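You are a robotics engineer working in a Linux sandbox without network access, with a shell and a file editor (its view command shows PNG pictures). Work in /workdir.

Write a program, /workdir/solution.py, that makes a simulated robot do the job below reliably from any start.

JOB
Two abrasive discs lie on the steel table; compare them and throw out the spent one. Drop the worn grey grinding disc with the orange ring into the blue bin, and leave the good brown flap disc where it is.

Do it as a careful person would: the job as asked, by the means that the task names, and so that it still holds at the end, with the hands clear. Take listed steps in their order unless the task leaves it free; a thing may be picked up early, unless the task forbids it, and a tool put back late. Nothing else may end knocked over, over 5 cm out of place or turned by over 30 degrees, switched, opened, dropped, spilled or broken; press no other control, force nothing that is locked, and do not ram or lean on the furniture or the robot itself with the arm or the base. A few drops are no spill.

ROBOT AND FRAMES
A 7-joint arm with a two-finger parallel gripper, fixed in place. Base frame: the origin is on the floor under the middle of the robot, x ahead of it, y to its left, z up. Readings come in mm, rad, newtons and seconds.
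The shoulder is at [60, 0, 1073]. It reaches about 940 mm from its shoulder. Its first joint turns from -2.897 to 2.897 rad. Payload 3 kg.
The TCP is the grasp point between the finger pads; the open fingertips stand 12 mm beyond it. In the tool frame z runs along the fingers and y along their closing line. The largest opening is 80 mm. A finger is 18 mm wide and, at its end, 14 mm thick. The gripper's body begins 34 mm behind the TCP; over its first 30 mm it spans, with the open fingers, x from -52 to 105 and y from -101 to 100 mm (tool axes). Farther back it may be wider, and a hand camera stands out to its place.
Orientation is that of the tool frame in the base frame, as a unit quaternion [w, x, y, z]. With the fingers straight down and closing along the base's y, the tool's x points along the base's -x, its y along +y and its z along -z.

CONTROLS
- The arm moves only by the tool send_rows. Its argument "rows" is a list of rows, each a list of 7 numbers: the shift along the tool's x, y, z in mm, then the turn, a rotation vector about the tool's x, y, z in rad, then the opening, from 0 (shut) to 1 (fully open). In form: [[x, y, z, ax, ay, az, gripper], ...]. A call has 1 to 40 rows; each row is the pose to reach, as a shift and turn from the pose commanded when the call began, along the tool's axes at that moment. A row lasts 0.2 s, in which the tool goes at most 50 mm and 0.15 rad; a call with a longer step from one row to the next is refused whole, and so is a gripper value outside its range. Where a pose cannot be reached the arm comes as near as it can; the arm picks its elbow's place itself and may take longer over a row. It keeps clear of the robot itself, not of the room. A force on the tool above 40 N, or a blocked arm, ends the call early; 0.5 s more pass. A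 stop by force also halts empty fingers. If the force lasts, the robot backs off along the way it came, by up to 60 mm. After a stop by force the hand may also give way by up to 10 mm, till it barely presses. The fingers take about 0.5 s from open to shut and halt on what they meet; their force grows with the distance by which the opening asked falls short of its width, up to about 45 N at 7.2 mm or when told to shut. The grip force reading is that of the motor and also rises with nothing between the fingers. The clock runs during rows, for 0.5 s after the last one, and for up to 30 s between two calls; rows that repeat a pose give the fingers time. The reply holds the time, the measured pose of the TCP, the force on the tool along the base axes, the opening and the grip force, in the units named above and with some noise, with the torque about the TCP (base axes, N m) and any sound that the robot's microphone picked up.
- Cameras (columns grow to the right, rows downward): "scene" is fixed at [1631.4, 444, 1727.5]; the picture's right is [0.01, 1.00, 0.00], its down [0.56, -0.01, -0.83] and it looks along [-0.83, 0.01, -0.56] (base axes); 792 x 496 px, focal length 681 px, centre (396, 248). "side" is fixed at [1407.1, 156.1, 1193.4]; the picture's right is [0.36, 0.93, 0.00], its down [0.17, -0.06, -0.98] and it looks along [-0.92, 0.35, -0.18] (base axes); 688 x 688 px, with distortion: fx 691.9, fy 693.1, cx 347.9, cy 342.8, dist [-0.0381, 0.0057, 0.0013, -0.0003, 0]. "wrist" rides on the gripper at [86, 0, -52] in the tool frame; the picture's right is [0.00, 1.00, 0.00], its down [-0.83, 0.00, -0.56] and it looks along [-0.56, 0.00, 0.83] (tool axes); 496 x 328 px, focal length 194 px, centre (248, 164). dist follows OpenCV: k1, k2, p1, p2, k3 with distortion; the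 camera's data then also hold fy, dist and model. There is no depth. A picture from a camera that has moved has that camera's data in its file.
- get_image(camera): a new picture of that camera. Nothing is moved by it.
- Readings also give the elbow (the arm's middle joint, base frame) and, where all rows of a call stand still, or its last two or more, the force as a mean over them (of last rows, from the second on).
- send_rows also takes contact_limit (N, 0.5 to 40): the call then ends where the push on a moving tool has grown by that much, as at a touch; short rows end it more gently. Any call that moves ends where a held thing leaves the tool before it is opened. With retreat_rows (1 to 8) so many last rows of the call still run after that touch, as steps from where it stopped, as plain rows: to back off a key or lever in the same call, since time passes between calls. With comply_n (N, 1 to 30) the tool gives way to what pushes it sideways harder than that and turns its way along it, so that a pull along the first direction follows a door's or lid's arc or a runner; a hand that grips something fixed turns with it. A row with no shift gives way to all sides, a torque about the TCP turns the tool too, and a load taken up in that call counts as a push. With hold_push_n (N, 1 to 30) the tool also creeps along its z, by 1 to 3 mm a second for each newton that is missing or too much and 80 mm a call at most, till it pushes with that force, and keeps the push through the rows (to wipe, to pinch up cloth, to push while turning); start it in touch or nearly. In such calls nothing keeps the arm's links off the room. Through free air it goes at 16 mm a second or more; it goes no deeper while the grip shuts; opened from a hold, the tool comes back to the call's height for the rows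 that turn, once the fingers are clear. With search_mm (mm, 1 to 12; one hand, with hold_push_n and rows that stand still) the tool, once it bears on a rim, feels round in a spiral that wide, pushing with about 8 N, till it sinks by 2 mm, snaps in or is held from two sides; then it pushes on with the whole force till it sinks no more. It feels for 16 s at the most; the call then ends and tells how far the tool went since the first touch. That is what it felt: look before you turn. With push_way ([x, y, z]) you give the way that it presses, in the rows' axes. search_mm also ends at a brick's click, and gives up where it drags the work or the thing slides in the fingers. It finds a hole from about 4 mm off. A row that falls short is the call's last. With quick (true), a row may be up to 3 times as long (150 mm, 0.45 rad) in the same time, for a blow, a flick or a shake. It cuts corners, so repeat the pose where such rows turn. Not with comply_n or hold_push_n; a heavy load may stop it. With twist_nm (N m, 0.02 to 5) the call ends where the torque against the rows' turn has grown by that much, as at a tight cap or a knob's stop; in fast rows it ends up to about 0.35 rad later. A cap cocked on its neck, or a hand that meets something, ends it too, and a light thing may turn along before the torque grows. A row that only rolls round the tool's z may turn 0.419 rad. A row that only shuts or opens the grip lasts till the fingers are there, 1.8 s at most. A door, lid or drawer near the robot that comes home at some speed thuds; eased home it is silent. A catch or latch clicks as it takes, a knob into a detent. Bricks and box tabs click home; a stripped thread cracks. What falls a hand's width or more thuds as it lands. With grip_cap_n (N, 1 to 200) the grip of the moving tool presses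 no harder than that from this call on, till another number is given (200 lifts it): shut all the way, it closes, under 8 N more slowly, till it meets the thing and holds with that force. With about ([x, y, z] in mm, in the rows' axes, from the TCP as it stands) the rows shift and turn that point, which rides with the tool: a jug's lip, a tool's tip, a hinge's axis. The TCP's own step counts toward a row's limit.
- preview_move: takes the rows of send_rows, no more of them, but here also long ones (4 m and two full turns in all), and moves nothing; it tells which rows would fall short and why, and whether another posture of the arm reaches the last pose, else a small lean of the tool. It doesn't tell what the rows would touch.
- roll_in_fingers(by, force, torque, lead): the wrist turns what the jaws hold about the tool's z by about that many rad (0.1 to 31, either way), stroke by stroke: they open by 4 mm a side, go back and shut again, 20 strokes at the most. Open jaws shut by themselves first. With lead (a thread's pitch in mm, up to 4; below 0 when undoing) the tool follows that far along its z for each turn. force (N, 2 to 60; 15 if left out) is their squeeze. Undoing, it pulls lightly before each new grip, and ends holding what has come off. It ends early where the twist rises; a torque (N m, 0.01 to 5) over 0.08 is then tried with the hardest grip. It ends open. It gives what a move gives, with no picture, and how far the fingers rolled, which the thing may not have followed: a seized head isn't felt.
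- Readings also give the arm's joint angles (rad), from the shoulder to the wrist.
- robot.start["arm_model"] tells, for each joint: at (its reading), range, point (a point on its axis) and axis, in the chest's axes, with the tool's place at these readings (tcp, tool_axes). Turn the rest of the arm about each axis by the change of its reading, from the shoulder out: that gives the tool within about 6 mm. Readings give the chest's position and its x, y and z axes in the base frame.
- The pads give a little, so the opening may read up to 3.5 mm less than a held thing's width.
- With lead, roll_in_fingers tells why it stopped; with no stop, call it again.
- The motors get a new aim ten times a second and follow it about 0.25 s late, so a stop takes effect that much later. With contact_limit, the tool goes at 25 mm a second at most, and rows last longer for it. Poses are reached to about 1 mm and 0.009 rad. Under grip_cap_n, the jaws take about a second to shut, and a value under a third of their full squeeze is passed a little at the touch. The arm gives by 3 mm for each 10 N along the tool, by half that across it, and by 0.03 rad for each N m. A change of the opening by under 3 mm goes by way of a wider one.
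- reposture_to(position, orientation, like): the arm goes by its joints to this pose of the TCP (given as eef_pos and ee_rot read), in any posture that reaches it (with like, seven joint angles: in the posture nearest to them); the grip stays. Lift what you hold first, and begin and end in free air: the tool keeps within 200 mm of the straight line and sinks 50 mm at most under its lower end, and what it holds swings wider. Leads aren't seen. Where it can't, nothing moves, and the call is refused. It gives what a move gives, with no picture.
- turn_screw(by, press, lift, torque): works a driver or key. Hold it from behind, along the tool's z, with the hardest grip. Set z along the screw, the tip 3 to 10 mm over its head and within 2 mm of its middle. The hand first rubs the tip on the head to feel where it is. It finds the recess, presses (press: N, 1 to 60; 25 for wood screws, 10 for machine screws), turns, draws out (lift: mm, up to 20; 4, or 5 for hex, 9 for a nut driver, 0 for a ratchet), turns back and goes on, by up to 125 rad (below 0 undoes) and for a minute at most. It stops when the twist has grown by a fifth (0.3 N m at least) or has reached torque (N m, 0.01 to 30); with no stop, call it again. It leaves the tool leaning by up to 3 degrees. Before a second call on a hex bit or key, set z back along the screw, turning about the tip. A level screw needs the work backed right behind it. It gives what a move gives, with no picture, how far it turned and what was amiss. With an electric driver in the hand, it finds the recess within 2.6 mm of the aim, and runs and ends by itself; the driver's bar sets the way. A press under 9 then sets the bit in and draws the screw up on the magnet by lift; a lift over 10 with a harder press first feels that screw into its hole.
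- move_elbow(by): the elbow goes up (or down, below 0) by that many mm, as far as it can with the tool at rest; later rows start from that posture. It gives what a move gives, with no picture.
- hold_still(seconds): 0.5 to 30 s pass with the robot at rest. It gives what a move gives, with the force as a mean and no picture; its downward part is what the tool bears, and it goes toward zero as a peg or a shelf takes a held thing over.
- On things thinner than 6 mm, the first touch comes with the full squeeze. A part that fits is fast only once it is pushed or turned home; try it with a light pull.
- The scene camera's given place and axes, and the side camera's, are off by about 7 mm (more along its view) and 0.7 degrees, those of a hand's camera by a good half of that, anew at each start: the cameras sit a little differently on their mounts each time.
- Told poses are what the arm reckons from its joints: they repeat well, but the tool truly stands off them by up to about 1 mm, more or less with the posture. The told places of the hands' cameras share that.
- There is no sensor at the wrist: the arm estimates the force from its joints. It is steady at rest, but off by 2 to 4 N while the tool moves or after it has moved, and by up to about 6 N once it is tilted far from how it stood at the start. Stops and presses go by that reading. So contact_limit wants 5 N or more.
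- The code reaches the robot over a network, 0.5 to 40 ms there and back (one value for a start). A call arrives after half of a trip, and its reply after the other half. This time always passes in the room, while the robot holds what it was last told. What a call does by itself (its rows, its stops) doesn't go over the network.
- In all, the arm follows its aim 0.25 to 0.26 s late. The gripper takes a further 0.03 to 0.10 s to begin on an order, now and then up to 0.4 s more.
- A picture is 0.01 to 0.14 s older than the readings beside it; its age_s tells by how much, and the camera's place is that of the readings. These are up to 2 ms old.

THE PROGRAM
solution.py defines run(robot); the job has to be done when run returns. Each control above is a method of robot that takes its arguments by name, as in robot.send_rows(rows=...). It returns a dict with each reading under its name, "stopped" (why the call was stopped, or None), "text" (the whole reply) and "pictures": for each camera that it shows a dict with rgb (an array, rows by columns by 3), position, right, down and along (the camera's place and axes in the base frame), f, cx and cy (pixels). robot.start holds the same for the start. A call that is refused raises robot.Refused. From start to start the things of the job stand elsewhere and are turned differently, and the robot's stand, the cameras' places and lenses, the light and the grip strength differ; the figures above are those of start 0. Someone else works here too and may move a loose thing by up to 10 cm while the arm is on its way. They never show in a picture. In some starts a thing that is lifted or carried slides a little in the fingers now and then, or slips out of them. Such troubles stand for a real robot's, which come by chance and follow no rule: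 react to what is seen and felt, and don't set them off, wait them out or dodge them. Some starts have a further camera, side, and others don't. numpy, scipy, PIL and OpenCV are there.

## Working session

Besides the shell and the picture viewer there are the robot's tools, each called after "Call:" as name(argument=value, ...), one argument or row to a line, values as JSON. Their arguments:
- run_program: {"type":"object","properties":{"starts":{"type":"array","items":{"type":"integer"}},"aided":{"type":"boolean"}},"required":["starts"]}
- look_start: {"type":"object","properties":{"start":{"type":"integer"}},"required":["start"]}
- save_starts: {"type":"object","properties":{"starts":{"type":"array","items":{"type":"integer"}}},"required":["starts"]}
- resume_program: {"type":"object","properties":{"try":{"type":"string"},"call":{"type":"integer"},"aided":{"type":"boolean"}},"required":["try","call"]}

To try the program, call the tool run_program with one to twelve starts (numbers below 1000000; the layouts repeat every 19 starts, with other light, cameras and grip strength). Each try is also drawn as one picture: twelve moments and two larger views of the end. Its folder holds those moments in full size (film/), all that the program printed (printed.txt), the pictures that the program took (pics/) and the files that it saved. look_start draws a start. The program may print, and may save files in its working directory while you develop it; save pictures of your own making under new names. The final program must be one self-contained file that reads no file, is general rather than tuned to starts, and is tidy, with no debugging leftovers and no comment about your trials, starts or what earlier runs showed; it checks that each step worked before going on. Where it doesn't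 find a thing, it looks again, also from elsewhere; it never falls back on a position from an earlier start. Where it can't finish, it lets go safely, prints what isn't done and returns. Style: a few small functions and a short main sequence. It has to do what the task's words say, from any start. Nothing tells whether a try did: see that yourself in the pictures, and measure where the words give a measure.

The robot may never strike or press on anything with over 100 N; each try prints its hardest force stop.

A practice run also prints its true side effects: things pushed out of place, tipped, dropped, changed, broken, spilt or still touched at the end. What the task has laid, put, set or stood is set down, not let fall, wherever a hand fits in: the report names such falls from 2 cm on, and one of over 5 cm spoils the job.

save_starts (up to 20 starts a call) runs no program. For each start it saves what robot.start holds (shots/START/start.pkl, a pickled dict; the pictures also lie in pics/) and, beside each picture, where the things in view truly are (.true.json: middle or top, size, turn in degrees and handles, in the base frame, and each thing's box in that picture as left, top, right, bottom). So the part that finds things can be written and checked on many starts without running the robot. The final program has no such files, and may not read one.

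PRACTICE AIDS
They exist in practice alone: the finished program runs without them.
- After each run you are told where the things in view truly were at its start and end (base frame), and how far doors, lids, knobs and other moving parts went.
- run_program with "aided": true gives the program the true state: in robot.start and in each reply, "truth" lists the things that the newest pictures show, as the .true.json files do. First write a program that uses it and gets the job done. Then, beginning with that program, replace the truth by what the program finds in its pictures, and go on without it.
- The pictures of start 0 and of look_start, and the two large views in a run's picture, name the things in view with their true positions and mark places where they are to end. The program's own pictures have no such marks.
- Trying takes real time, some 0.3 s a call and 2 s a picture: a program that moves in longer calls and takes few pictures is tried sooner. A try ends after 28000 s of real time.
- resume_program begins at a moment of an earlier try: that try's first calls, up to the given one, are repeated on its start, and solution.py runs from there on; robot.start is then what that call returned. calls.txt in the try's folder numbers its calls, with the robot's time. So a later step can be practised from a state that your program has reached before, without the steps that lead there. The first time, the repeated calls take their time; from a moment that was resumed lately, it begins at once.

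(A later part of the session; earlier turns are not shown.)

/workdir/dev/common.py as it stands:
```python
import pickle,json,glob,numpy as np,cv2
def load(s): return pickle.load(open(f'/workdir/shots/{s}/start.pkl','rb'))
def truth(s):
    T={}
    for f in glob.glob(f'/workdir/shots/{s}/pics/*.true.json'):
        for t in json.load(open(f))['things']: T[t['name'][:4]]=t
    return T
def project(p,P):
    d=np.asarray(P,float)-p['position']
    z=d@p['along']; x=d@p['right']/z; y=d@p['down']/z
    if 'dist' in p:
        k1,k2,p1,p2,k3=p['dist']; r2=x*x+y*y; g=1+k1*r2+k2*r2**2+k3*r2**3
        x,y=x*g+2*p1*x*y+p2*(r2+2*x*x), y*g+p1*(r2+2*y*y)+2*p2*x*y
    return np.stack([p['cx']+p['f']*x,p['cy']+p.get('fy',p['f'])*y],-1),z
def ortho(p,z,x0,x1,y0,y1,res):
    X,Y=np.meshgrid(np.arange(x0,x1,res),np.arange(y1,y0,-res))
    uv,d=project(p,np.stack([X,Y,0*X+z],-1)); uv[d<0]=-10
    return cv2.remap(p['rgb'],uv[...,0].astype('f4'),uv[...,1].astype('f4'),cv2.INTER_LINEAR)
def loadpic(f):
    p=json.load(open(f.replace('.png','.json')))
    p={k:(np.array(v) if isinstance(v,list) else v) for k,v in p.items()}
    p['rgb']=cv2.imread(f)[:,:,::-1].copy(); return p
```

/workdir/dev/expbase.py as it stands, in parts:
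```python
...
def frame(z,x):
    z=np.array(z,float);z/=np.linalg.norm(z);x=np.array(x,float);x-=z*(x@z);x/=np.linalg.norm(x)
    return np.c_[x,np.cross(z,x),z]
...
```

View /tmp/o.png

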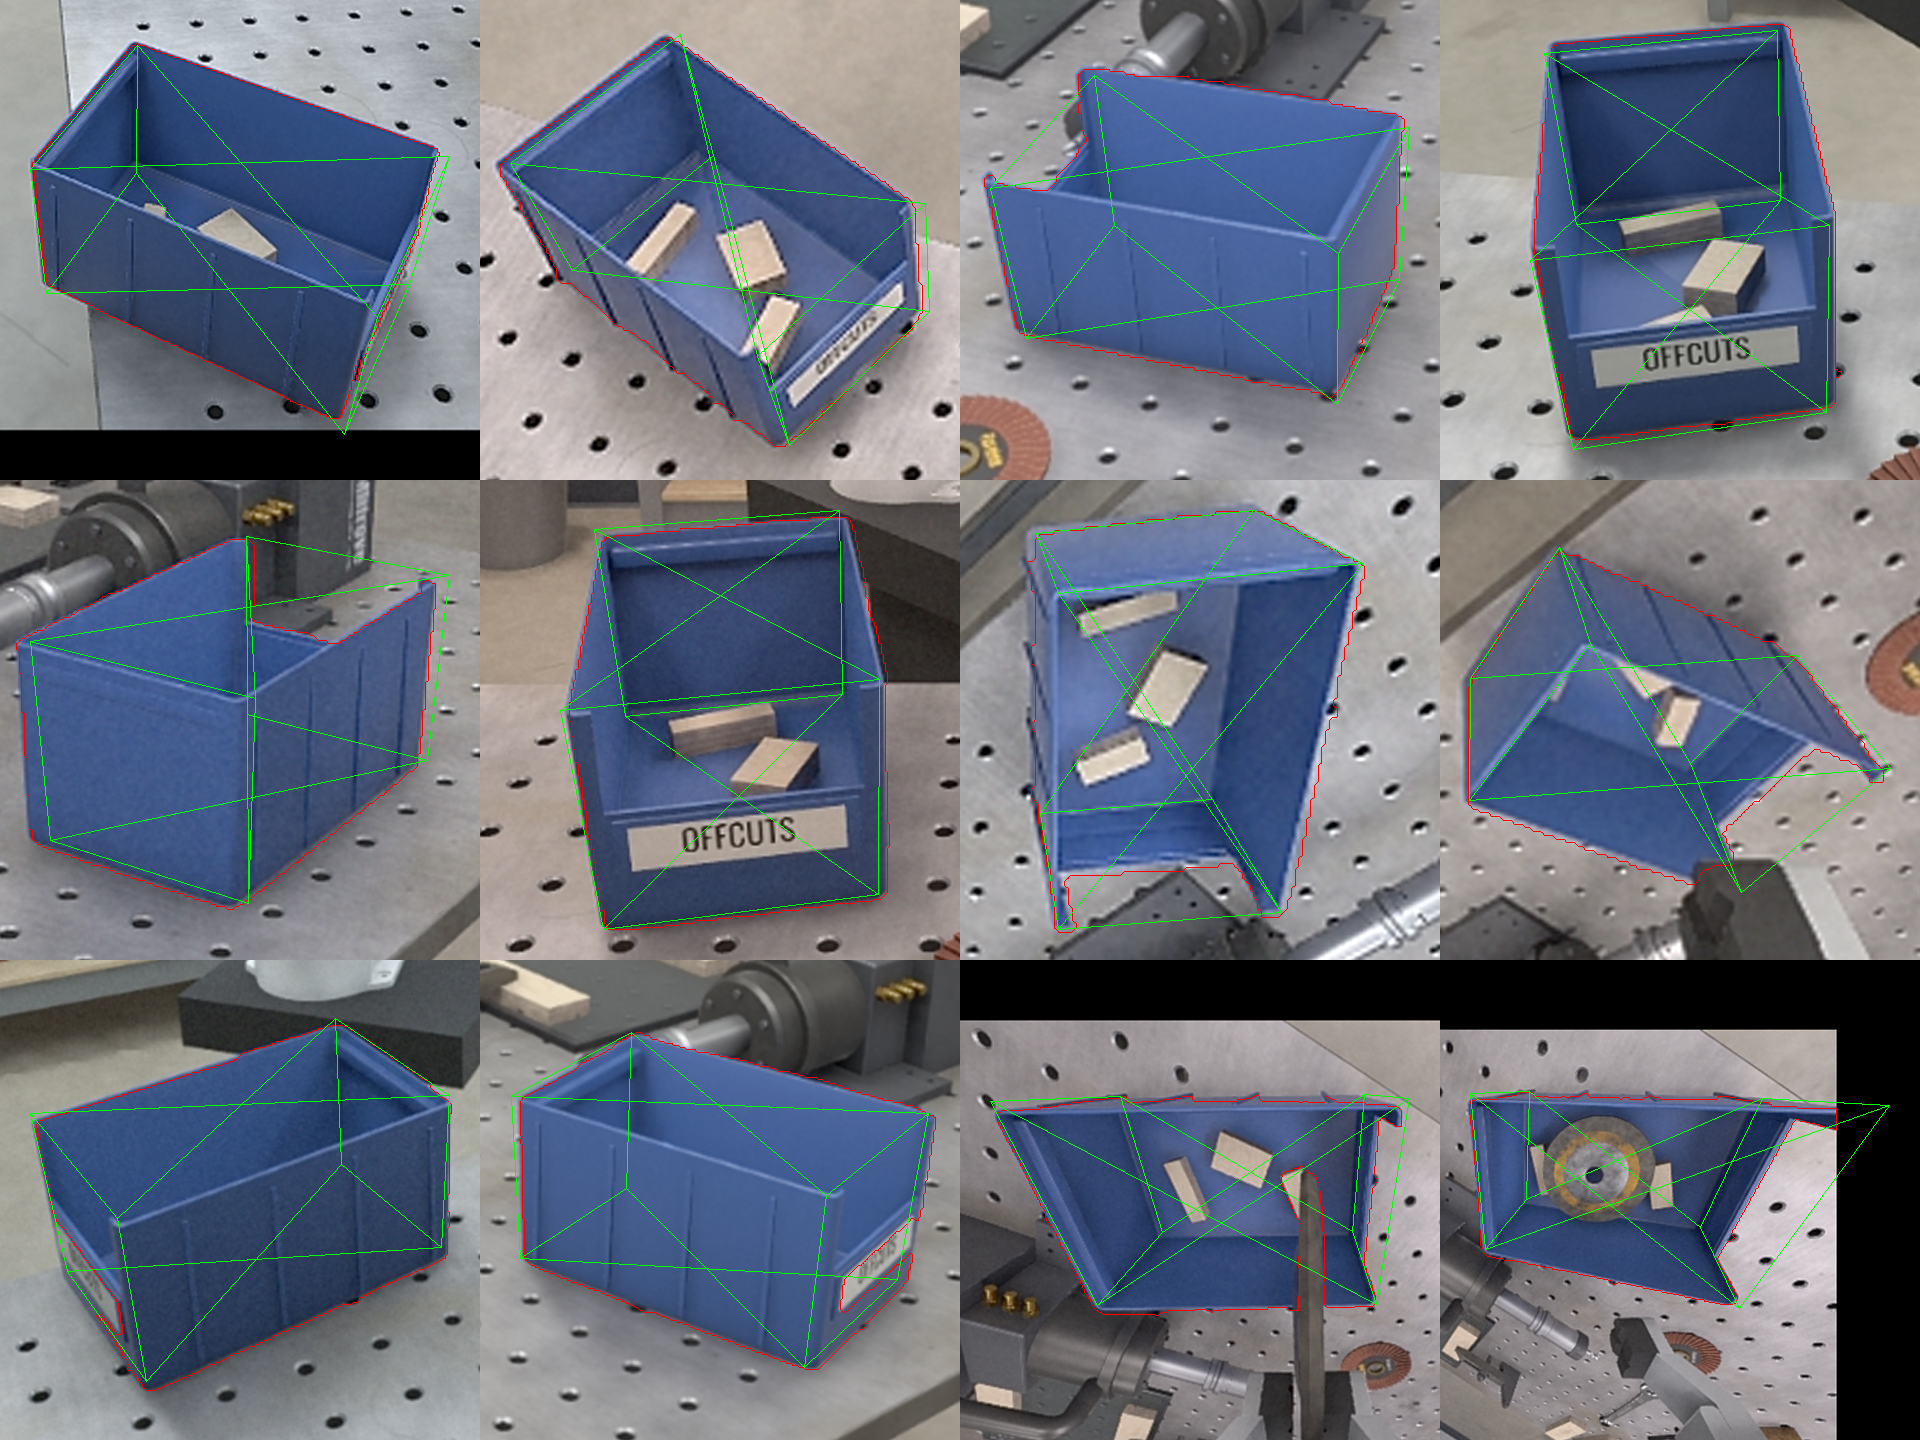

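Create /workdir/dev/main.py:
```python
"""Throw the worn grinding disc (grey, with an orange ring) into the blue bin.

The disc is wider than the gripper opens. It is therefore slid under the fingertips until it
overhangs the table's edge, pinched from the side, swung upright and let go low inside the bin.
Lengths are in mm and angles in rad, in the base frame.
"""
from collections import namedtuple

import cv2
import numpy as np
from numpy.linalg import norm
from scipy.optimize import least_squares
from scipy.spatial import ConvexHull
from scipy.spatial.distance import cdist
from scipy.spatial.transform import Rotation

UP = np.array([0.0, 0.0, 1.0])
SHOULDER = np.array([60.0, 0.0, 1073.0])
WRIST_REACH, WRIST_BACK, WRIST_OFFSET = 700.0, 207.0, 88.0
FINGERTIP = 12.0
HAND = np.array([[x, y, -34.0] for x in np.linspace(-52, 105, 9) for y in np.linspace(-101, 101, 9)])

TABLE_Z = 800.0
DISC_R, DISC_H, RING_R, RING_H = 61.5, 9.5, 41.5, 7.0
BIN_RIM, BIN_FOOT, BIN_H = np.array([232.0, 147.0]), np.array([222.0, 136.0]), 125.0
OFFCUTS_H = 22.0

INSET = 25.0  # how far inside the table's edge the disc's middle lies for the pinch
GRIP = 45.0  # from the TCP to the middle of the pinched disc
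CARRY_Z = TABLE_Z + BIN_H + GRIP + DISC_R + 20

Bin = namedtuple("Bin", "centre angle")
Edge = namedtuple("Edge", "inward along point extent")


class Setback(Exception):
    """A step did not work out."""


# ---------------------------------------------------------------- geometry

def unit(angle):
    return np.stack([np.cos(angle), np.sin(angle), np.zeros_like(angle)], -1)


def azimuth(vector):
    return np.arctan2(vector[1], vector[0])


def outward(point):
    return unit(azimuth(point - SHOULDER))


def radius(point):
    return norm((point - SHOULDER)[:2])


def at_height(point, z):
    return np.array([point[0], point[1], z])


def grid(centre, span, step):
    axis = np.arange(-span, span + step, step)
    x, y = np.meshgrid(axis, axis)
    return centre + np.stack([x, y, 0 * x], -1)


def tool_frame(z, x):
    """Tool axes with the fingers along z and the hand camera on the side of x."""
    z = z / norm(z)
    y = np.cross(z, x) / norm(np.cross(z, x))
    return np.column_stack([np.cross(y, z), y, z])


def in_reach(pos, z):
    z = z / norm(z)
    wrist = pos - WRIST_BACK * z - WRIST_OFFSET * tool_frame(z, outward(pos))[:, 0]
    return norm(wrist - SHOULDER) < WRIST_REACH


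def hand_down(pos, heading):
    """Fingers down, camera looking along heading, leaning outward as far as the reach demands."""
    leans = (slope * outward(pos) - UP for slope in np.arange(0, 0.8, 0.04))
    z = next((z for z in leans if in_reach(pos, z)), 0.8 * outward(pos) - UP)
    return tool_frame(z, -heading)


def spin(pos, heading):
    """About where the last joint stands with the fingers down and the camera looking along heading."""
    return (azimuth(pos - SHOULDER) - azimuth(heading) + 3.9) % (2 * np.pi) - 3.9


def bin_distance(box, points):
    """Level distance of points from the bin's rim, negative inside."""
    axes = unit(np.array([box.angle, box.angle + np.pi / 2]))
    beyond = abs((points - box.centre) @ axes.T) - BIN_RIM / 2
    return norm(np.maximum(beyond, 0), axis=-1) + np.minimum(beyond.max(-1), 0)


# ---------------------------------------------------------------- vision

def project(pic, points):
    offset = points - pic["position"]
    depth = np.maximum(offset @ pic["along"], 1.0)
    x, y = offset @ pic["right"] / depth, offset @ pic["down"] / depth
    k1, k2, p1, p2, k3 = pic.get("dist", np.zeros(5))
    r2 = np.minimum(x * x + y * y, 3)
    gain = 1 + r2 * (k1 + r2 * (k2 + r2 * k3))
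    u = x * gain + 2 * p1 * x * y + p2 * (r2 + 2 * x * x)
    v = y * gain + 2 * p2 * x * y + p1 * (r2 + 2 * y * y)
    return np.stack([pic["cx"] + pic["f"] * u, pic["cy"] + pic.get("fy", pic["f"]) * v], -1)


def sample(pic, image, points):
    """Values of image where a 2-D array of points shows in pic; NaN out of view."""
    pixels = np.clip(project(pic, points), -9, 9999).astype(np.float32)
    return cv2.remap(image, pixels, None, cv2.INTER_LINEAR, borderValue=np.nan)


def channels(pic):
    return cv2.split(cv2.GaussianBlur(pic["rgb"].astype(np.float32), (0, 0), 0.7))


def blueness(pic):
    """Blue against red, with the picture's colour cast taken out."""
    red, _, blue = channels(pic)
    value = (blue - red) / (blue + red + 20)
    return value - np.median(value)


def best_ring(pic, near, span, step):
    """The place that looks most like an orange ring with grey on both sides, and its contrast."""
    red, green, blue = channels(pic)
    points = grid(near, span + DISC_R, step)
    orange = sample(pic, (green - blue) / (red + green + blue + 20), points)
    orange = cv2.GaussianBlur(orange, (0, 0), 2 / step)

    def spoke(length, angle):
        dx, dy, _ = unit(angle) * length / step
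        return cv2.warpAffine(orange, np.float32([[1, 0, -dx], [0, 1, -dy]]), orange.shape, borderValue=np.nan)

    contrast = [spoke(RING_R, a) - np.maximum(spoke(RING_R - 10, a), spoke(RING_R + 10, a))
                for a in np.arange(24) * np.pi / 12]
    score = np.sort(np.nan_to_num(contrast), axis=0)[6:18].mean(0)
    best = np.unravel_index(score.argmax(), score.shape)
    return points[best], score[best]


def find_disc(pic, near, span, base=TABLE_Z):
    """Middle of the worn disc lying at height base within span of near, or None."""
    rough, _ = best_ring(pic, at_height(near, base + RING_H), span, 3.0)
    centre, contrast = best_ring(pic, rough, 5, 0.5)
    return centre if contrast > 0.025 else None


def find_edge(pic, disc):
    """The table's edge before the disc: the innermost long step from dark to light."""
    light = np.where(blueness(pic) > 0.13, np.nan, np.log(sum(channels(pic)) + 20))
    origin = at_height(disc, TABLE_Z)
    depths, sides = np.arange(-380.0, 40.0), np.arange(-240.0, 241.0, 8)

    def steps(angle):
        points = origin + depths[:, None, None] * unit(angle) + sides[:, None] * unit(angle + np.pi / 2)
        band = np.where(np.hypot(depths[:, None], sides) < DISC_R + 5, np.nan, sample(pic, light, points))
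        step = band[4:] - band[:-4]
        return np.nan_to_num(step), np.maximum(np.isfinite(step).sum(1), len(sides) / 2)

    def strength(step, seen):
        return np.clip(step, -0.1, 0.6).sum(1) / seen

    angles = azimuth(disc - SHOULDER) + np.radians(np.arange(-60, 60, 0.4))
    angle = max(angles, key=lambda a: strength(*steps(a)).max())
    step, seen = steps(angle)
    lines = np.nonzero((step > 0.12).sum(1) > 0.55 * seen)[0]
    if not len(lines):
        raise Setback("the table's edge is not in sight")
    line = max(lines[lines > lines[-1] - 7], key=lambda i: step[i].sum())
    ends = np.percentile(sides[step[line] > 0.12], [3, 97])
    return Edge(unit(angle), unit(angle + np.pi / 2), origin + depths[line + 2] * unit(angle), ends)


def beyond_hull(points, corners):
    sides = ConvexHull(corners).equations
    return (points @ sides[:, :2].T + sides[:, 2]).max(1)


def blue_outline(pic):
    """Outermost pixels of the largest blue thing, without those on the picture's border."""
    blue = blueness(pic)
    core = cv2.morphologyEx(np.uint8(blue > 0.3), cv2.MORPH_OPEN, np.ones((3, 3))) > 0
    if core.sum() < 300:
        return np.empty((0, 2))
    groups = cv2.connectedComponents(cv2.dilate(np.uint8(core), np.ones((25, 25))))[1]
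    core &= groups == np.bincount(groups[core]).argmax()
    parts = cv2.connectedComponents(cv2.morphologyEx(np.uint8(blue > 0.13), cv2.MORPH_OPEN, np.ones((3, 3))))[1]
    mask = np.uint8(np.isin(parts, parts[core]))
    outline = np.vstack(cv2.findContours(mask, cv2.RETR_EXTERNAL, cv2.CHAIN_APPROX_NONE)[0])[:, 0]
    inside = ((outline > 1) & (outline < np.array(mask.shape[::-1]) - 2)).all(1)
    return outline[inside & (beyond_hull(outline, outline) > -2)]


def find_bin(pic):
    """Place and direction of the bin, by fitting its shape to the blue outline, or None."""
    outline = blue_outline(pic)
    if len(outline) < 60:
        return None
    u, v = ((outline.min(0) + outline.max(0)) / 2 - (pic["cx"], pic["cy"])) / pic["f"]
    ray = pic["along"] + u * pic["right"] + v * pic["down"]
    if ray[2] > -0.1:
        return None
    depth = (TABLE_Z + BIN_H / 2 - pic["position"][2]) / ray[2]
    guess = at_height(pic["position"] + depth * ray, TABLE_Z)
    signs = np.array([[1, 1], [1, -1], [-1, -1], [-1, 1]]) / 2

    def misfit(p):
        axes = unit(np.array([p[2], p[2] + np.pi / 2]))
        corners = np.vstack([signs * BIN_RIM @ axes + BIN_H * UP, signs * BIN_FOOT @ axes])
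        return beyond_hull(outline, project(pic, guess + at_height(p, 0) + corners)) * depth / pic["f"]

    fits = (least_squares(misfit, [0, 0, angle], loss="soft_l1", f_scale=1.5, x_scale=[1, 1, 0.01],
                          bounds=([-150, -150, -9], [150, 150, 9])) for angle in np.arange(6) * np.pi / 6)
    fit = min(fits, key=lambda f: f.cost)
    pinned_down = np.linalg.svd(fit.jac * [1, 1, 0.01], compute_uv=False)[-1] > 1
    if np.median(abs(fit.fun)) > 3.5 or not pinned_down:
        return None
    return Bin(guess + at_height(fit.x, 0), fit.x[2])


def find_clutter(pic, disc, edge):
    """Points of the table near the disc that hold something brown or yellow, like the flap disc."""
    points = grid(at_height(disc, TABLE_Z + 5), 330, 6.0)
    warm = np.nan_to_num(sample(pic, blueness(pic), points)) < -0.2
    warm = cv2.morphologyEx(np.uint8(warm), cv2.MORPH_OPEN, np.ones((2, 2))) > 0
    return points[warm & ((points - edge.point) @ edge.inward > 10) & (norm(points - disc, axis=-1) > DISC_R)]


# ---------------------------------------------------------------- the arm

class Arm:
    """Keeps the latest readings and turns poses in the base frame into calls."""

    def __init__(self, robot):
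        self.robot = robot
        self.opening = 1.0
        self.camera_shift = np.zeros(3)
        self.read(robot.start)

    def read(self, reply):
        self.pos = np.array(reply["eef_pos"])
        self.rot = Rotation.from_quat(np.roll(reply["ee_rot"], -1)).as_matrix()
        self.width = reply["grip_width"]
        return reply["stopped"]

    def holds_disc(self):
        return self.opening == 0 and 3 < self.width < 2 * DISC_H

    def picture(self, camera="wrist"):
        pic = dict(self.robot.get_image(camera=camera)["pictures"][camera])
        if camera == "wrist":
            pic["position"] = pic["position"] + self.rot @ self.camera_shift
        return pic

    def path(self, poses, step):
        """Closely spaced poses on straight lines through the given ones."""
        path = [(self.pos, self.rot)]
        for to_pos, to_rot in poses:
            pos, rot = path[-1]
            turn = Rotation.from_matrix(to_rot @ rot.T).as_rotvec()
            count = int(max(norm(to_pos - pos) / step, norm(turn) / 0.09)) + 1
            path += [(pos + f * (to_pos - pos), Rotation.from_rotvec(f * turn).as_matrix() @ rot)
                     for f in np.arange(1, count + 1) / count]
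        return path[1:] + path[-1:]

    def follow(self, poses, step, **options):
        """Go through the poses; return why the arm stopped short, or None."""
        path, held = self.path(poses, step), self.holds_disc()
        for first in range(0, len(path), 30):
            part = path[first:first + 30]
            rows = [[*self.rot.T @ (pos - self.pos), *Rotation.from_matrix(self.rot.T @ rot).as_rotvec(), self.opening]
                    for pos, rot in part]
            stopped = self.read(self.robot.send_rows(rows=np.array(rows).tolist(), **options))
            if held and not self.holds_disc():
                raise Setback("the disc slipped out of the fingers")
            if stopped or norm(self.pos - part[-1][0]) > 10:
                return stopped or "out of reach"
        return None

    def move(self, *poses, step=28, **options):
        stopped = self.follow(poses, step, **options)
        if stopped:
            raise Setback(f"a move fell short: {stopped}")

    def feel(self, pos):
        """Go slowly toward pos, but no farther than a light touch."""
        self.follow([(pos, self.rot)], 4, contact_limit=6)

    def hover(self, pos, heading):
        """Go to pos with the fingers down, turning the way round that the last joint allows."""
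        middle = (self.pos + pos) / 2
        halfway = (spin(self.pos, -self.rot[:, 0]) + spin(pos, heading)) / 2
        self.move((middle, hand_down(middle, unit(azimuth(middle - SHOULDER) - halfway))),
                  (pos, hand_down(pos, heading)))

    def reposture(self, pos, rot, like):
        orientation = np.roll(Rotation.from_matrix(rot).as_quat(), 1)
        stopped = self.read(self.robot.reposture_to(
            position=pos.tolist(), orientation=orientation.tolist(), like=np.array(like).tolist()))
        if stopped or norm(self.pos - pos) > 10:
            raise Setback("the arm did not reach its new posture")

    def set_grip(self, opening, rows=3):
        ramp = np.linspace(self.width / 80, opening, rows + 1)[1:].clip(0, 1)
        self.opening = opening
        self.read(self.robot.send_rows(rows=[[0, 0, 0, 0, 0, 0, float(g)] for g in [*ramp, opening, opening]]))


# ---------------------------------------------------------------- looking around

def overview(arm, direction):
    """A picture from high up on the robot's side of the table, taken in the ordinary posture."""
    pos = at_height(SHOULDER + 480 * unit(direction), TABLE_Z + 330)
    arm.reposture(pos, hand_down(pos, unit(direction)), [direction, -0.2, 0, 2.1, 0, 1.3, 0])
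    return arm.picture()


def view_bin(arm, box):
    """Look into the bin from above, again if it is not where it was; return the picture and the bin."""
    for _ in range(4):
        across = unit(box.angle + np.pi / 2)
        across *= np.copysign(1, across @ outward(box.centre))
        pos = at_height(box.centre - 40 * across, CARRY_Z + 20)
        arm.hover(pos - max(radius(pos) - 745, 0) * outward(pos), across)
        pic = arm.picture()
        seen = find_bin(pic)
        if seen and norm(seen.centre - box.centre) < 40:
            return pic, seen
        box = seen or find_bin(arm.picture("scene")) or box._replace(centre=box.centre - 80 * across)
    raise Setback("the bin is not in sight")


def disc_in_bin(pic, box):
    found = (find_disc(pic, box.centre, 70, TABLE_Z + height) for height in (OFFCUTS_H, 4))
    return any(disc is not None and bin_distance(box, disc) < -30 for disc in found)


def survey(arm):
    """Find the worn disc and the bin; return disc, edge and bin, or None once the disc is in the bin."""
    fixed = [arm.picture(camera) for camera in arm.robot.start["pictures"] if camera != "wrist"]
    box = next(filter(None, map(find_bin, fixed)), None)
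    hints = (find_disc(pic, SHOULDER, 1100) for pic in fixed)
    directions = [azimuth(hint - SHOULDER) for hint in hints if hint is not None][:1]
    ahead = azimuth((box.centre if box else arm.pos) - SHOULDER)
    for direction in directions + [np.clip(ahead + turn, -2, 2) for turn in (0, 0.6, -0.6, 1.2, -1.2)]:
        pic = overview(arm, direction)
        box, disc = find_bin(pic) or box, find_disc(pic, SHOULDER, 1100)
        if box and disc is not None and bin_distance(box, disc) > 30:
            return disc, find_edge(pic, disc), box
        if box and direction == np.clip(ahead, -2, 2) and disc_in_bin(*view_bin(arm, box)):
            return None
    raise Setback("the worn disc is not in sight" if box else "the bin is not in sight")


# ---------------------------------------------------------------- sliding the disc to the edge

def shortfall(value, wanted):
    return max(wanted - value, 0)


def pinch_side(point, edge):
    """+1 where the point lies to the left of the arm's shortest way to the edge, else -1."""
    return np.copysign(1, (point - SHOULDER) @ edge.along)


def spot_cost(spot, edge, box):
    """How awkward it is to pinch and lift a disc that overhangs the edge at this spot."""
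    side = pinch_side(spot, edge)
    swept = [spot + a * edge.inward + b * side * edge.along for a in range(-120, 161, 20) for b in range(-105, 66, 17)]
    return (4 * shortfall(bin_distance(box, np.array(swept)).min(), 35) + 3 * shortfall(770, radius(spot))
            + 0.4 * shortfall(abs((spot - SHOULDER) @ edge.along), 160))


def densify(route):
    return np.vstack([np.linspace(a, b, 12) for a, b in zip(route, route[1:])])


def plan_route(disc, edge, box, clutter):
    """A way for the disc's middle to a good spot at the edge, clear of the bin and the other things."""
    def cost(route):
        points = densify(route)
        gaps = np.minimum(bin_distance(box, points), cdist(points, clutter).min(1, initial=999)) - DISC_R
        crowding = shortfall(gaps.min(), min(gaps[0], 20)) + np.maximum(40 - gaps, 0).mean() / 10
        return 0.15 * norm(np.diff(route, axis=0), axis=1).sum() + 10 * crowding + spot_cost(route[-1], edge, box)

    foot = at_height(edge.point + INSET * edge.inward, disc[2])
    shifts = [s for s in range(-200, 201, 10) if s == 0 or edge.extent[0] + 50 < s < edge.extent[1] - 50]
    return min((np.array([disc, disc + early * s * edge.along, foot + s * edge.along])
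                for s in shifts for early in (0, 1)), key=cost)


def plan_press(route, edge, box):
    """Where on the disc to press, and with which tool axes, so that the hand clears bin and table."""
    def cost(press):
        offset, heading = press
        pos = at_height(route[0] + offset, TABLE_Z + DISC_H + FINGERTIP)
        rot = hand_down(pos, heading)
        if not -3.35 < spin(pos, heading) < 1.75:
            return np.inf
        hand = HAND @ rot.T
        gap = bin_distance(box, densify(route)[:, None] + offset + hand).min()
        return (10 * shortfall(gap, 25) + 10 * shortfall(pos[2] + hand[:, 2].min(), TABLE_Z + 35)
                + 500 * (not in_reach(pos, rot[:, 2])) + 100 * norm(rot[:2, 2])
                + 1.5 * norm(offset) + 10 * norm(heading - edge.inward))

    ways = unit(azimuth(edge.inward) + np.arange(24) * np.pi / 12)
    offsets = [np.zeros(3)] + [length * way for length in (20, 40) for way in ways[::3]]
    return min(((offset, heading) for offset in offsets for heading in ways), key=cost)


def drag(arm, route, offset, heading):
    """Press the fingertips on the disc and draw it along the route."""
    press = at_height(route[0] + offset, TABLE_Z + DISC_H + FINGERTIP)
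    arm.opening = 0.1
    arm.hover(press + 130 * UP - max(radius(press) - 770, 0) * 0.3 * outward(press), heading)
    arm.move((press + 95 * UP, hand_down(press + 30 * UP, heading)))
    arm.feel(press - 5 * UP)
    under = find_disc(arm.picture(), route[0], 30)
    if abs(arm.pos[2] - press[2]) < 8 and under is not None and norm(under - route[0]) < 15:
        # Pressed off its middle the disc trails behind the fingers, so these go no farther than the spot.
        short = shortfall(offset @ (route[-1] - route[0]) * -1, 0) / max(norm(route[-1] - route[0]), 1)
        legs = route[1:] - route[0]
        legs[-1] *= max(1 - short / max(norm(legs[-1]), 1), 0)
        arm.move(*[(arm.pos + leg, arm.rot) for leg in legs], step=7,
                 hold_push_n=10, push_way=(-arm.rot[2]).tolist())
    arm.move((arm.pos + 15 * UP, arm.rot), step=8)
    arm.opening = 1.0
    arm.move((arm.pos + 115 * UP - max(radius(arm.pos) - 770, 0) * 0.3 * outward(arm.pos), arm.rot))


def slide_to_edge(arm, disc, edge, box):
    """Slide the disc until it overhangs the edge at a good spot; return disc, edge and bin."""
    for _ in range(6):
        pos = at_height(edge.point + INSET * edge.inward, TABLE_Z + 200)
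        arm.hover(pos - max(radius(pos) - 770, 0) * outward(pos), edge.inward)
        pic = arm.picture()
        disc = find_disc(pic, disc, 300)
        if disc is None:
            raise Setback("the worn disc is no longer in sight")
        before, edge, box = edge, find_edge(pic, disc), find_bin(pic) or box
        if abs((edge.point - before.point) @ edge.inward) > 20:
            raise Setback("two views disagree about the table's edge")
        route = plan_route(disc, edge, box, find_clutter(pic, disc, edge))
        miss = route[-1] - disc
        if abs(miss @ edge.inward) < 6 and abs(miss @ edge.along) < 35:
            return (*check_camera(arm, pic, disc, edge), box)
        drag(arm, route, *plan_press(route, edge, box))
        edge = edge._replace(point=edge.point + (miss @ edge.along) * edge.along)
    raise Setback("the disc would not slide to the edge")


def check_camera(arm, pic, disc, edge):
    """See the disc again after a quarter turn, and put the difference down to the camera's mount."""
    def effect(pic, rot):
        ray = disc - pic["position"]
        return rot - np.outer(ray / ray[2], rot[2])

    first = effect(pic, arm.rot)
    arm.hover(arm.pos, pinch_side(disc, edge) * edge.along)
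    pic = arm.picture()
    again = find_disc(pic, disc, 30)
    if again is None or norm(again - disc) > 22:
        raise Setback("the disc has moved")
    shift = np.linalg.pinv((first - effect(pic, arm.rot))[:2]) @ (again - disc)[:2]
    arm.camera_shift += shift
    return disc + first @ shift, edge._replace(point=edge.point + first @ shift)


# ---------------------------------------------------------------- picking up and dropping

def pinch(arm, disc, edge):
    """Take the overhanging rim with one finger above and one below."""
    inward, side = edge.inward, pinch_side(disc, edge)
    level = tool_frame(inward, -side * edge.along)
    depth = max(GRIP, (disc - edge.point) @ inward + FINGERTIP + 5)
    grasp = at_height(disc - depth * inward, TABLE_Z + DISC_H / 2)
    ready = grasp - 70 * inward + 110 * UP
    arm.move((at_height(ready, arm.pos[2]), arm.rot))
    arm.reposture(ready, level, [azimuth(grasp - SHOULDER) + 0.4 * side, 0.6, -0.2 * side, 2.2, -2.4 * side, 1.3, 1.4 * side])
    seen = find_disc(arm.picture(), disc, 40)
    if seen is None or norm(seen - disc) > 25:
        raise Setback("the disc has moved")
    arm.opening = 0.55
    arm.move((grasp - 45 * inward + 40 * UP, level), (grasp - 45 * inward, level))
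    arm.feel(grasp)
    if norm(arm.pos - grasp) > 8:
        raise Setback("the fingers met something on their way to the rim")
    arm.set_grip(0)
    if not arm.holds_disc():
        raise Setback("the fingers missed the disc")


def swing_upright(arm, edge):
    """Lift the disc and tip it till it hangs under the hand, keeping it over the table."""
    start, camera_side = arm.pos, arm.rot[:, 0]
    arm.move((start + 22 * UP, arm.rot), step=8)
    stages = [(22, 45, 0.17), (45, 100, 0.52), (65, 160, 0.95)]
    end = at_height(start + 80 * edge.inward, CARRY_Z)
    arm.move(*[(start + inward * edge.inward + up * UP, tool_frame(edge.inward - np.tan(tip) * UP, camera_side))
               for inward, up, tip in stages], (end, hand_down(end, -camera_side)), step=20)


def drop_pose(box):
    """Pose over the bin with the disc across it, leaning so that it will settle flat in the middle."""
    out = outward(box.centre)
    length, across = (way * np.copysign(1, way @ out) for way in unit(np.array([box.angle, box.angle + np.pi / 2])))
    for slope in np.arange(0, 1, 0.04):
        rot = tool_frame(max(slope * length @ out, 0.25) * length + slope * (across @ out) * across - UP, -across)
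        z = rot[:, 2]
        pos = at_height(box.centre + (50 - DISC_R * z @ length) * length - GRIP * z, CARRY_Z)
        if in_reach(pos, z):
            break
    return pos, rot


def lowest_height(pos, rot, box):
    """TCP height at which the disc is just above the offcuts, or the hand just above the rim."""
    hand = HAND @ rot.T
    over_bin = hand[bin_distance(box, pos + hand) < 20]
    hanging = -GRIP * rot[2, 2] + DISC_R * norm(rot[:2, 1])
    return TABLE_Z + max(OFFCUTS_H + 4 + hanging, BIN_H + 6 - over_bin[:, 2].min())


def release(arm):
    arm.set_grip(1.0, rows=8)
    arm.move((arm.pos + 45 * UP, arm.rot), step=6)
    arm.move((at_height(arm.pos, CARRY_Z), arm.rot))


def drop_into_bin(arm, box):
    """Lower the disc into the bin and let it go; return the bin."""
    for _ in range(4):
        _, box = view_bin(arm, box)
        pos, rot = drop_pose(box)
        arm.move((pos, rot))
        seen = find_bin(arm.picture())
        if seen and norm(seen.centre - box.centre) > 25:
            box = seen
            continue
        low = lowest_height(pos, rot, box)
        arm.feel(at_height(pos, low))
        if arm.pos[2] < low + 30:
            release(arm)
            return box
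        arm.move((pos, rot))
    raise Setback("the disc would not go down into the bin")


def clear_away(arm, lay_down_at):
    """Lay a held disc back on the table, open the fingers and draw the hand back and up."""
    if arm.holds_disc() and arm.rot[2, 2] < -0.7:
        pos = at_height(lay_down_at, CARRY_Z)
        arm.hover(pos, -arm.rot[:, 0])
        arm.feel(at_height(pos, TABLE_Z + GRIP + DISC_R - 10))
    arm.set_grip(1.0)
    back = arm.pos - 50 * arm.rot[:, 2]
    arm.follow([(back, arm.rot), (at_height(back, max(back[2], TABLE_Z + 200)), arm.rot)], 15)


def run(robot):
    arm = Arm(robot)
    for _ in range(6):
        disc = arm.pos
        try:
            found = survey(arm)
            if found is None:
                print("The worn disc is in the bin.")
                return
            disc, edge, box = slide_to_edge(arm, *found)
            pinch(arm, disc, edge)
            swing_upright(arm, edge)
            box = drop_into_bin(arm, box)
            if disc_in_bin(*view_bin(arm, box)):
                print("The worn disc is in the bin.")
                return
        except (Setback, robot.Refused) as setback:
            print(f"Starting over: {setback}.")
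            clear_away(arm, disc)
    print("Not done: the worn disc was not seen in the bin.")
```

```text
New file created successfully at /workdir/dev/main.py
```

```bash
cd /workdir; cat > dev/wrap.py <<'E'


# ======== DEV WRAPPER
import sys as _sys, time as _time
np.set_printoptions(precision=1,suppress=True,linewidth=200)
_LOG=open('log.txt','w')
def _log(*a):
    _LOG.write(' '.join(map(str,a))+'\n');_LOG.flush()
class _Spy:
    def __init__(s,r): s._r=r; s.start=r.start; s.Refused=r.Refused; s._last={}; s._n=0
    def __getattr__(s,n):
        f=getattr(s._r,n)
        def g(**kw):
            who='<'.join(_sys._getframe(i).f_code.co_name for i in (1,2,3))
            r=f(**kw); s._n+=1
            if 'eef_pos' in r:
                _log(s._n,n,who,'t',r['time_s'],'p',r['eef_pos'],'F',r['force'],'w',r['grip_width'],'q',[round(x,2) for x in r['joint angles']],'STOP '+r['stopped'] if r['stopped'] else '')
                extra=[l for l in r['text'].split('\n') if l.split(':')[0] not in ('time_s','eef_pos','ee_rot','force','moment','grip_width','finger_force','joint angles','elbow','chest position','chest axes') and not l.startswith('joints allow')]
                if extra: _log('      TEXT',extra)
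            else:
                _log(s._n,n,kw,who,[(t['name'][:4],t['centre'],t['yaw'],t['tilt']) for t in r.get('truth') or [] if t['name'][:4] in ('worn','offc','plyw','four')])
            return r
        return g
def _trace(name):
    f=globals()[name]
    def g(*a,**k):
        t=_time.process_time();r=f(*a,**k)
        _log('      ',name,'%.1fs'%(_time.process_time()-t),str(r if name!='find_clutter' else len(r)).replace('\n','').replace('array','').replace('np.float64','').replace('np.float32',''));return r
    globals()[name]=g
for _n in ('best_ring','find_edge','find_bin','find_clutter','plan_route','plan_press','check_camera','drop_pose','lowest_height','disc_in_bin'):
    if _n in globals(): _trace(_n)
_run=run
def run(robot): _run(_Spy(robot))
E
cat > dev/t4.py <<'E'
import sys,time; sys.path.insert(0,'dev')
from common import *
import main as M
np.set_printoptions(precision=1,suppress=True,linewidth=200)
for s in range(19):
    st=load(s);T=truth(s);b=np.array(T['offc']['centre']);d=np.array(T['worn']['centre']);o=''
    for c,p in st['pictures'].items():
        r=M.find_bin(p); k=M.find_disc(p,M.SHOULDER,1100)
        o+=(f"{c} "+('None' if r is None else f"{(r[0]-b)[:2]} %.1f"%((np.degrees(r[1])-T['offc']['yaw'])%180-90))+' d '+('None' if k is None else str((k-d)[:2]))).ljust(45)+' | '
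    print(s,o)
    p=st['pictures']['wrist'];k=M.find_disc(p,M.SHOULDER,1100)
    if k is not None:
        t0=time.time();e=M.find_edge(p,k);box=M.find_bin(p) or M.find_bin(st['pictures']['scene']);cl=M.find_clutter(p,k,e);t1=time.time();route=M.plan_route(k,e,box,cl);t2=time.time();off,h=M.plan_press(route,e,box)
        print('     depth %.0f d %.0f ang %.1f'%((k-e.point)@e.inward,(e.point-M.SHOULDER)@e.inward,np.degrees(M.azimuth(e.inward))),e.extent,len(cl),'lat',(route-M.SHOULDER)@e.along,'r %.0f %.0f'%(M.radius(k),M.radius(route[-1])),off,'head %.0f'%np.degrees(M.azimuth(h)),'t %.1f %.1f %.1f'%(t1-t0,t2-t1,time.time()-t2))
E
python3 dev/t4.py; cat dev/main.py dev/wrap.py > solution.py
```

```text
0 scene [-13.   14.1] -0.7 d [-26.  29.]        | wrist [ 3.9 -2.4] -0.5 d [  1. -10.]          | side [-0.6 -4.4] 0.3 d [  7.5 -13. ]          | 
     depth 105 d 617 ang 45.4 [-227.5  163.5] 288 lat [297.6 297.6 297.6] r 781 708 [0. 0. 0.] head 45 t 0.3 0.0 0.2
1 scene [-8.7  5. ] 0.5 d [-10.5  -1.5]         | wrist [-3.5 -4.2] -0.1 d [ -2.  -11.5]        | side [-15.9   1.7] 0.5 d [-12.   -0.5]        | 
     depth 182 d 563 ang 45.2 [-231.6   31.6] 401 lat [331.8 331.8 331.8] r 816 675 [0. 0. 0.] head 60 t 0.3 0.0 0.2
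2 scene [-4.6 -3.3] 0.5 d [ 1.5 -2. ]           | wrist [-7.3  3.5] 1.2 d [-5.5  1. ]           | side [-4.  -5.9] 0.8 d [ -7. -12.]            | 
     depth 54 d 565 ang 44.9 [-228.2  228.2] 374 lat [296.6 296.6 296.6] r 686 660 [0. 0. 0.] head 45 t 0.3 0.0 0.1
3 scene [ 8.6 -3.9] 0.6 d [ 6. -6.]             | wrist [-5.8 -6. ] -0.2 d None                 | side [-2.7  2. ] -0.7 d [-15.   13.5]         | 
4 scene [-8.3  0.9] -0.1 d [-7.  1.]            | wrist [-11.5   0.6] -0.3 d [-11.   2.]        | side [-9.5  2.5] -0.6 d [-7.   1.5]           | 
     depth 185 d 608 ang 44.5 [-226.8  186.8] 170 lat [380. 380. 410.] r 879 754 [-40.    0.3   0. ] head -105 t 0.3 0.0 0.5
5 scene [-23.9   2.9] 0.2 d [-23.  -2.]         | wrist [-6.5  3.2] -0.3 d [-6.5  0.5]          | side [-7.   1.9] -0.3 d [-4.5 -1. ]           | 
     depth 107 d 565 ang 44.6 [-234.2  -53.8] 159 lat [152.7 152.7 152.7] r 689 610 [0. 0. 0.] head 45 t 0.4 0.0 0.1
6 scene [ 2.9 -7.1] -0.4 d [  7. -14.]          | wrist [-0.1 -3.9] -0.2 d [ 3.  -1.5]          | side [-5.8 -6. ] -0.6 d [-6.  -1.5]           | 
     depth 149 d 568 ang 44.8 [-228.2  140.2] 422 lat [205.5 205.5 205.5] r 745 627 [0. 0. 0.] head 45 t 0.3 0.0 0.1
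7 scene [-5.3 10.6] 0.0 d [-9.  17.5]           | wrist [-6.3 -5. ] 0.2 d [-7.5 -8.5]           | side [ 7.2 -8.5] -0.4 d [ 3.  -6.5]           | 
     depth 148 d 510 ang 44.9 [-229.  117.] 371 lat [276.6 276.6 276.6] r 714 602 [0. 0. 0.] head 45 t 0.3 0.0 0.1
8 scene [-4.9  2.1] 0.0 d [-7.  1.]             | wrist [ 3.4 -8.3] -0.1 d None                 | side [-1.3 -3.9] 0.4 d [ 1.  -2.5]            | 
9 scene [14.4 14.1] -0.1 d [25.  12.5]          | wrist [-2.  -2.9] 0.0 d None                  | side [ 3.6 -8. ] 0.9 d [ 0. -7.]              | 
10 scene [-3.9  3.1] -0.8 d [-1.   1.5]          | wrist [5.2 1.3] -0.5 d None                   | side [-0.6 10. ] -0.3 d [1. 8.]               | 
11 scene [-16.8   1.1] 0.7 d [-21.5   1. ]       | wrist [-4.9 -4.1] 0.1 d [-3.5 -5.5]           | side [-1.9 11.6] -0.5 d [-1.  10.5]           | 
     depth 86 d 613 ang 44.8 [-228.5  132.5] 156 lat [118.2 118.2 158.2] r 709 657 [0. 0. 0.] head 45 t 0.3 0.0 0.1
12 scene [-8.1  9.1] 0.1 d [-11.5  12.5]         | wrist [-6.5  0.7] 0.3 d [-6.  3.]             | side [6.5 4.7] 0.1 d [11.  5.]                | 
     depth 118 d 515 ang 45.3 [-229.9   85.9] 443 lat [210.6 210.6 210.6] r 667 580 [0. 0. 0.] head 45 t 0.3 0.0 0.1
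13 scene [ 9.2 -2.1] 0.8 d [12.  -4.5]           | wrist [-15.7  -4.8] 0.3 d [-11.   -9.5]       | side [-8.3 -6. ] 1.1 d [ -8.5 -12. ]          | 
     depth 147 d 554 ang 44.5 [-225.6  225.6] 265 lat [312.3 312.3 312.3] r 768 658 [0. 0. 0.] head 45 t 0.3 0.0 0.1
14 scene [  3.8 -14.7] -0.4 d [  8.  -19.5]      | wrist [-7.7 -5.9] -0.6 d None                 | side [-1.7  3.2] -0.6 d [5.  0.5]             | 
15 scene [12.3  2.1] 1.1 d [11.5 -0.5]           | wrist [ -6.5 -16.2] 0.0 d [ -1.  -19.5]       | side [-1.  -1.8] 0.4 d [-1.5 -5. ]            | 
     depth 108 d 557 ang 44.9 [-231.6   31.6] 87 lat [136.6 136.6 136.6] r 679 598 [0. 0. 0.] head 45 t 0.3 0.0 0.1
16 scene [11.1  6.1] 0.5 d [12.  5.]             | wrist [-7.6 -5.7] -0.4 d [ -5.  -11.5]        | side [11.7 -5.1] 0.0 d [12.  -3.5]            | 
     depth 171 d 611 ang 45.0 [-225.6  225.6] 125 lat [ 16.4  16.4 166.4] r 783 658 [0. 0. 0.] head -45 t 0.3 0.0 0.2
17 scene [10.8 -0.5] 0.1 d [11.5 -2.5]           | wrist [-9.6 -3.8] 0.0 d [-8.5 -3. ]           | side [ 4.8 -9.2] 1.0 d [ 4.  -4.5]            | 
     depth 170 d 559 ang 45.0 [-232.1   16.1] 118 lat [165.7 165.7 165.7] r 748 607 [0. 0. 0.] head 45 t 0.4 0.0 0.1
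18 scene [11.  -4.8] -0.3 d [12.5 -4. ]          | wrist [-6.6 -4.1] 0.2 d [-9. -6.]             | side [-0.7  1. ] -0.9 d [1.  0.5]             | 
     depth 64 d 609 ang 45.2 [-227.3  227.3] 243 lat [239.5 239.5 249.5] r 714 681 [0. 0. 0.] head 45 t 0.3 0.0 0.1
```

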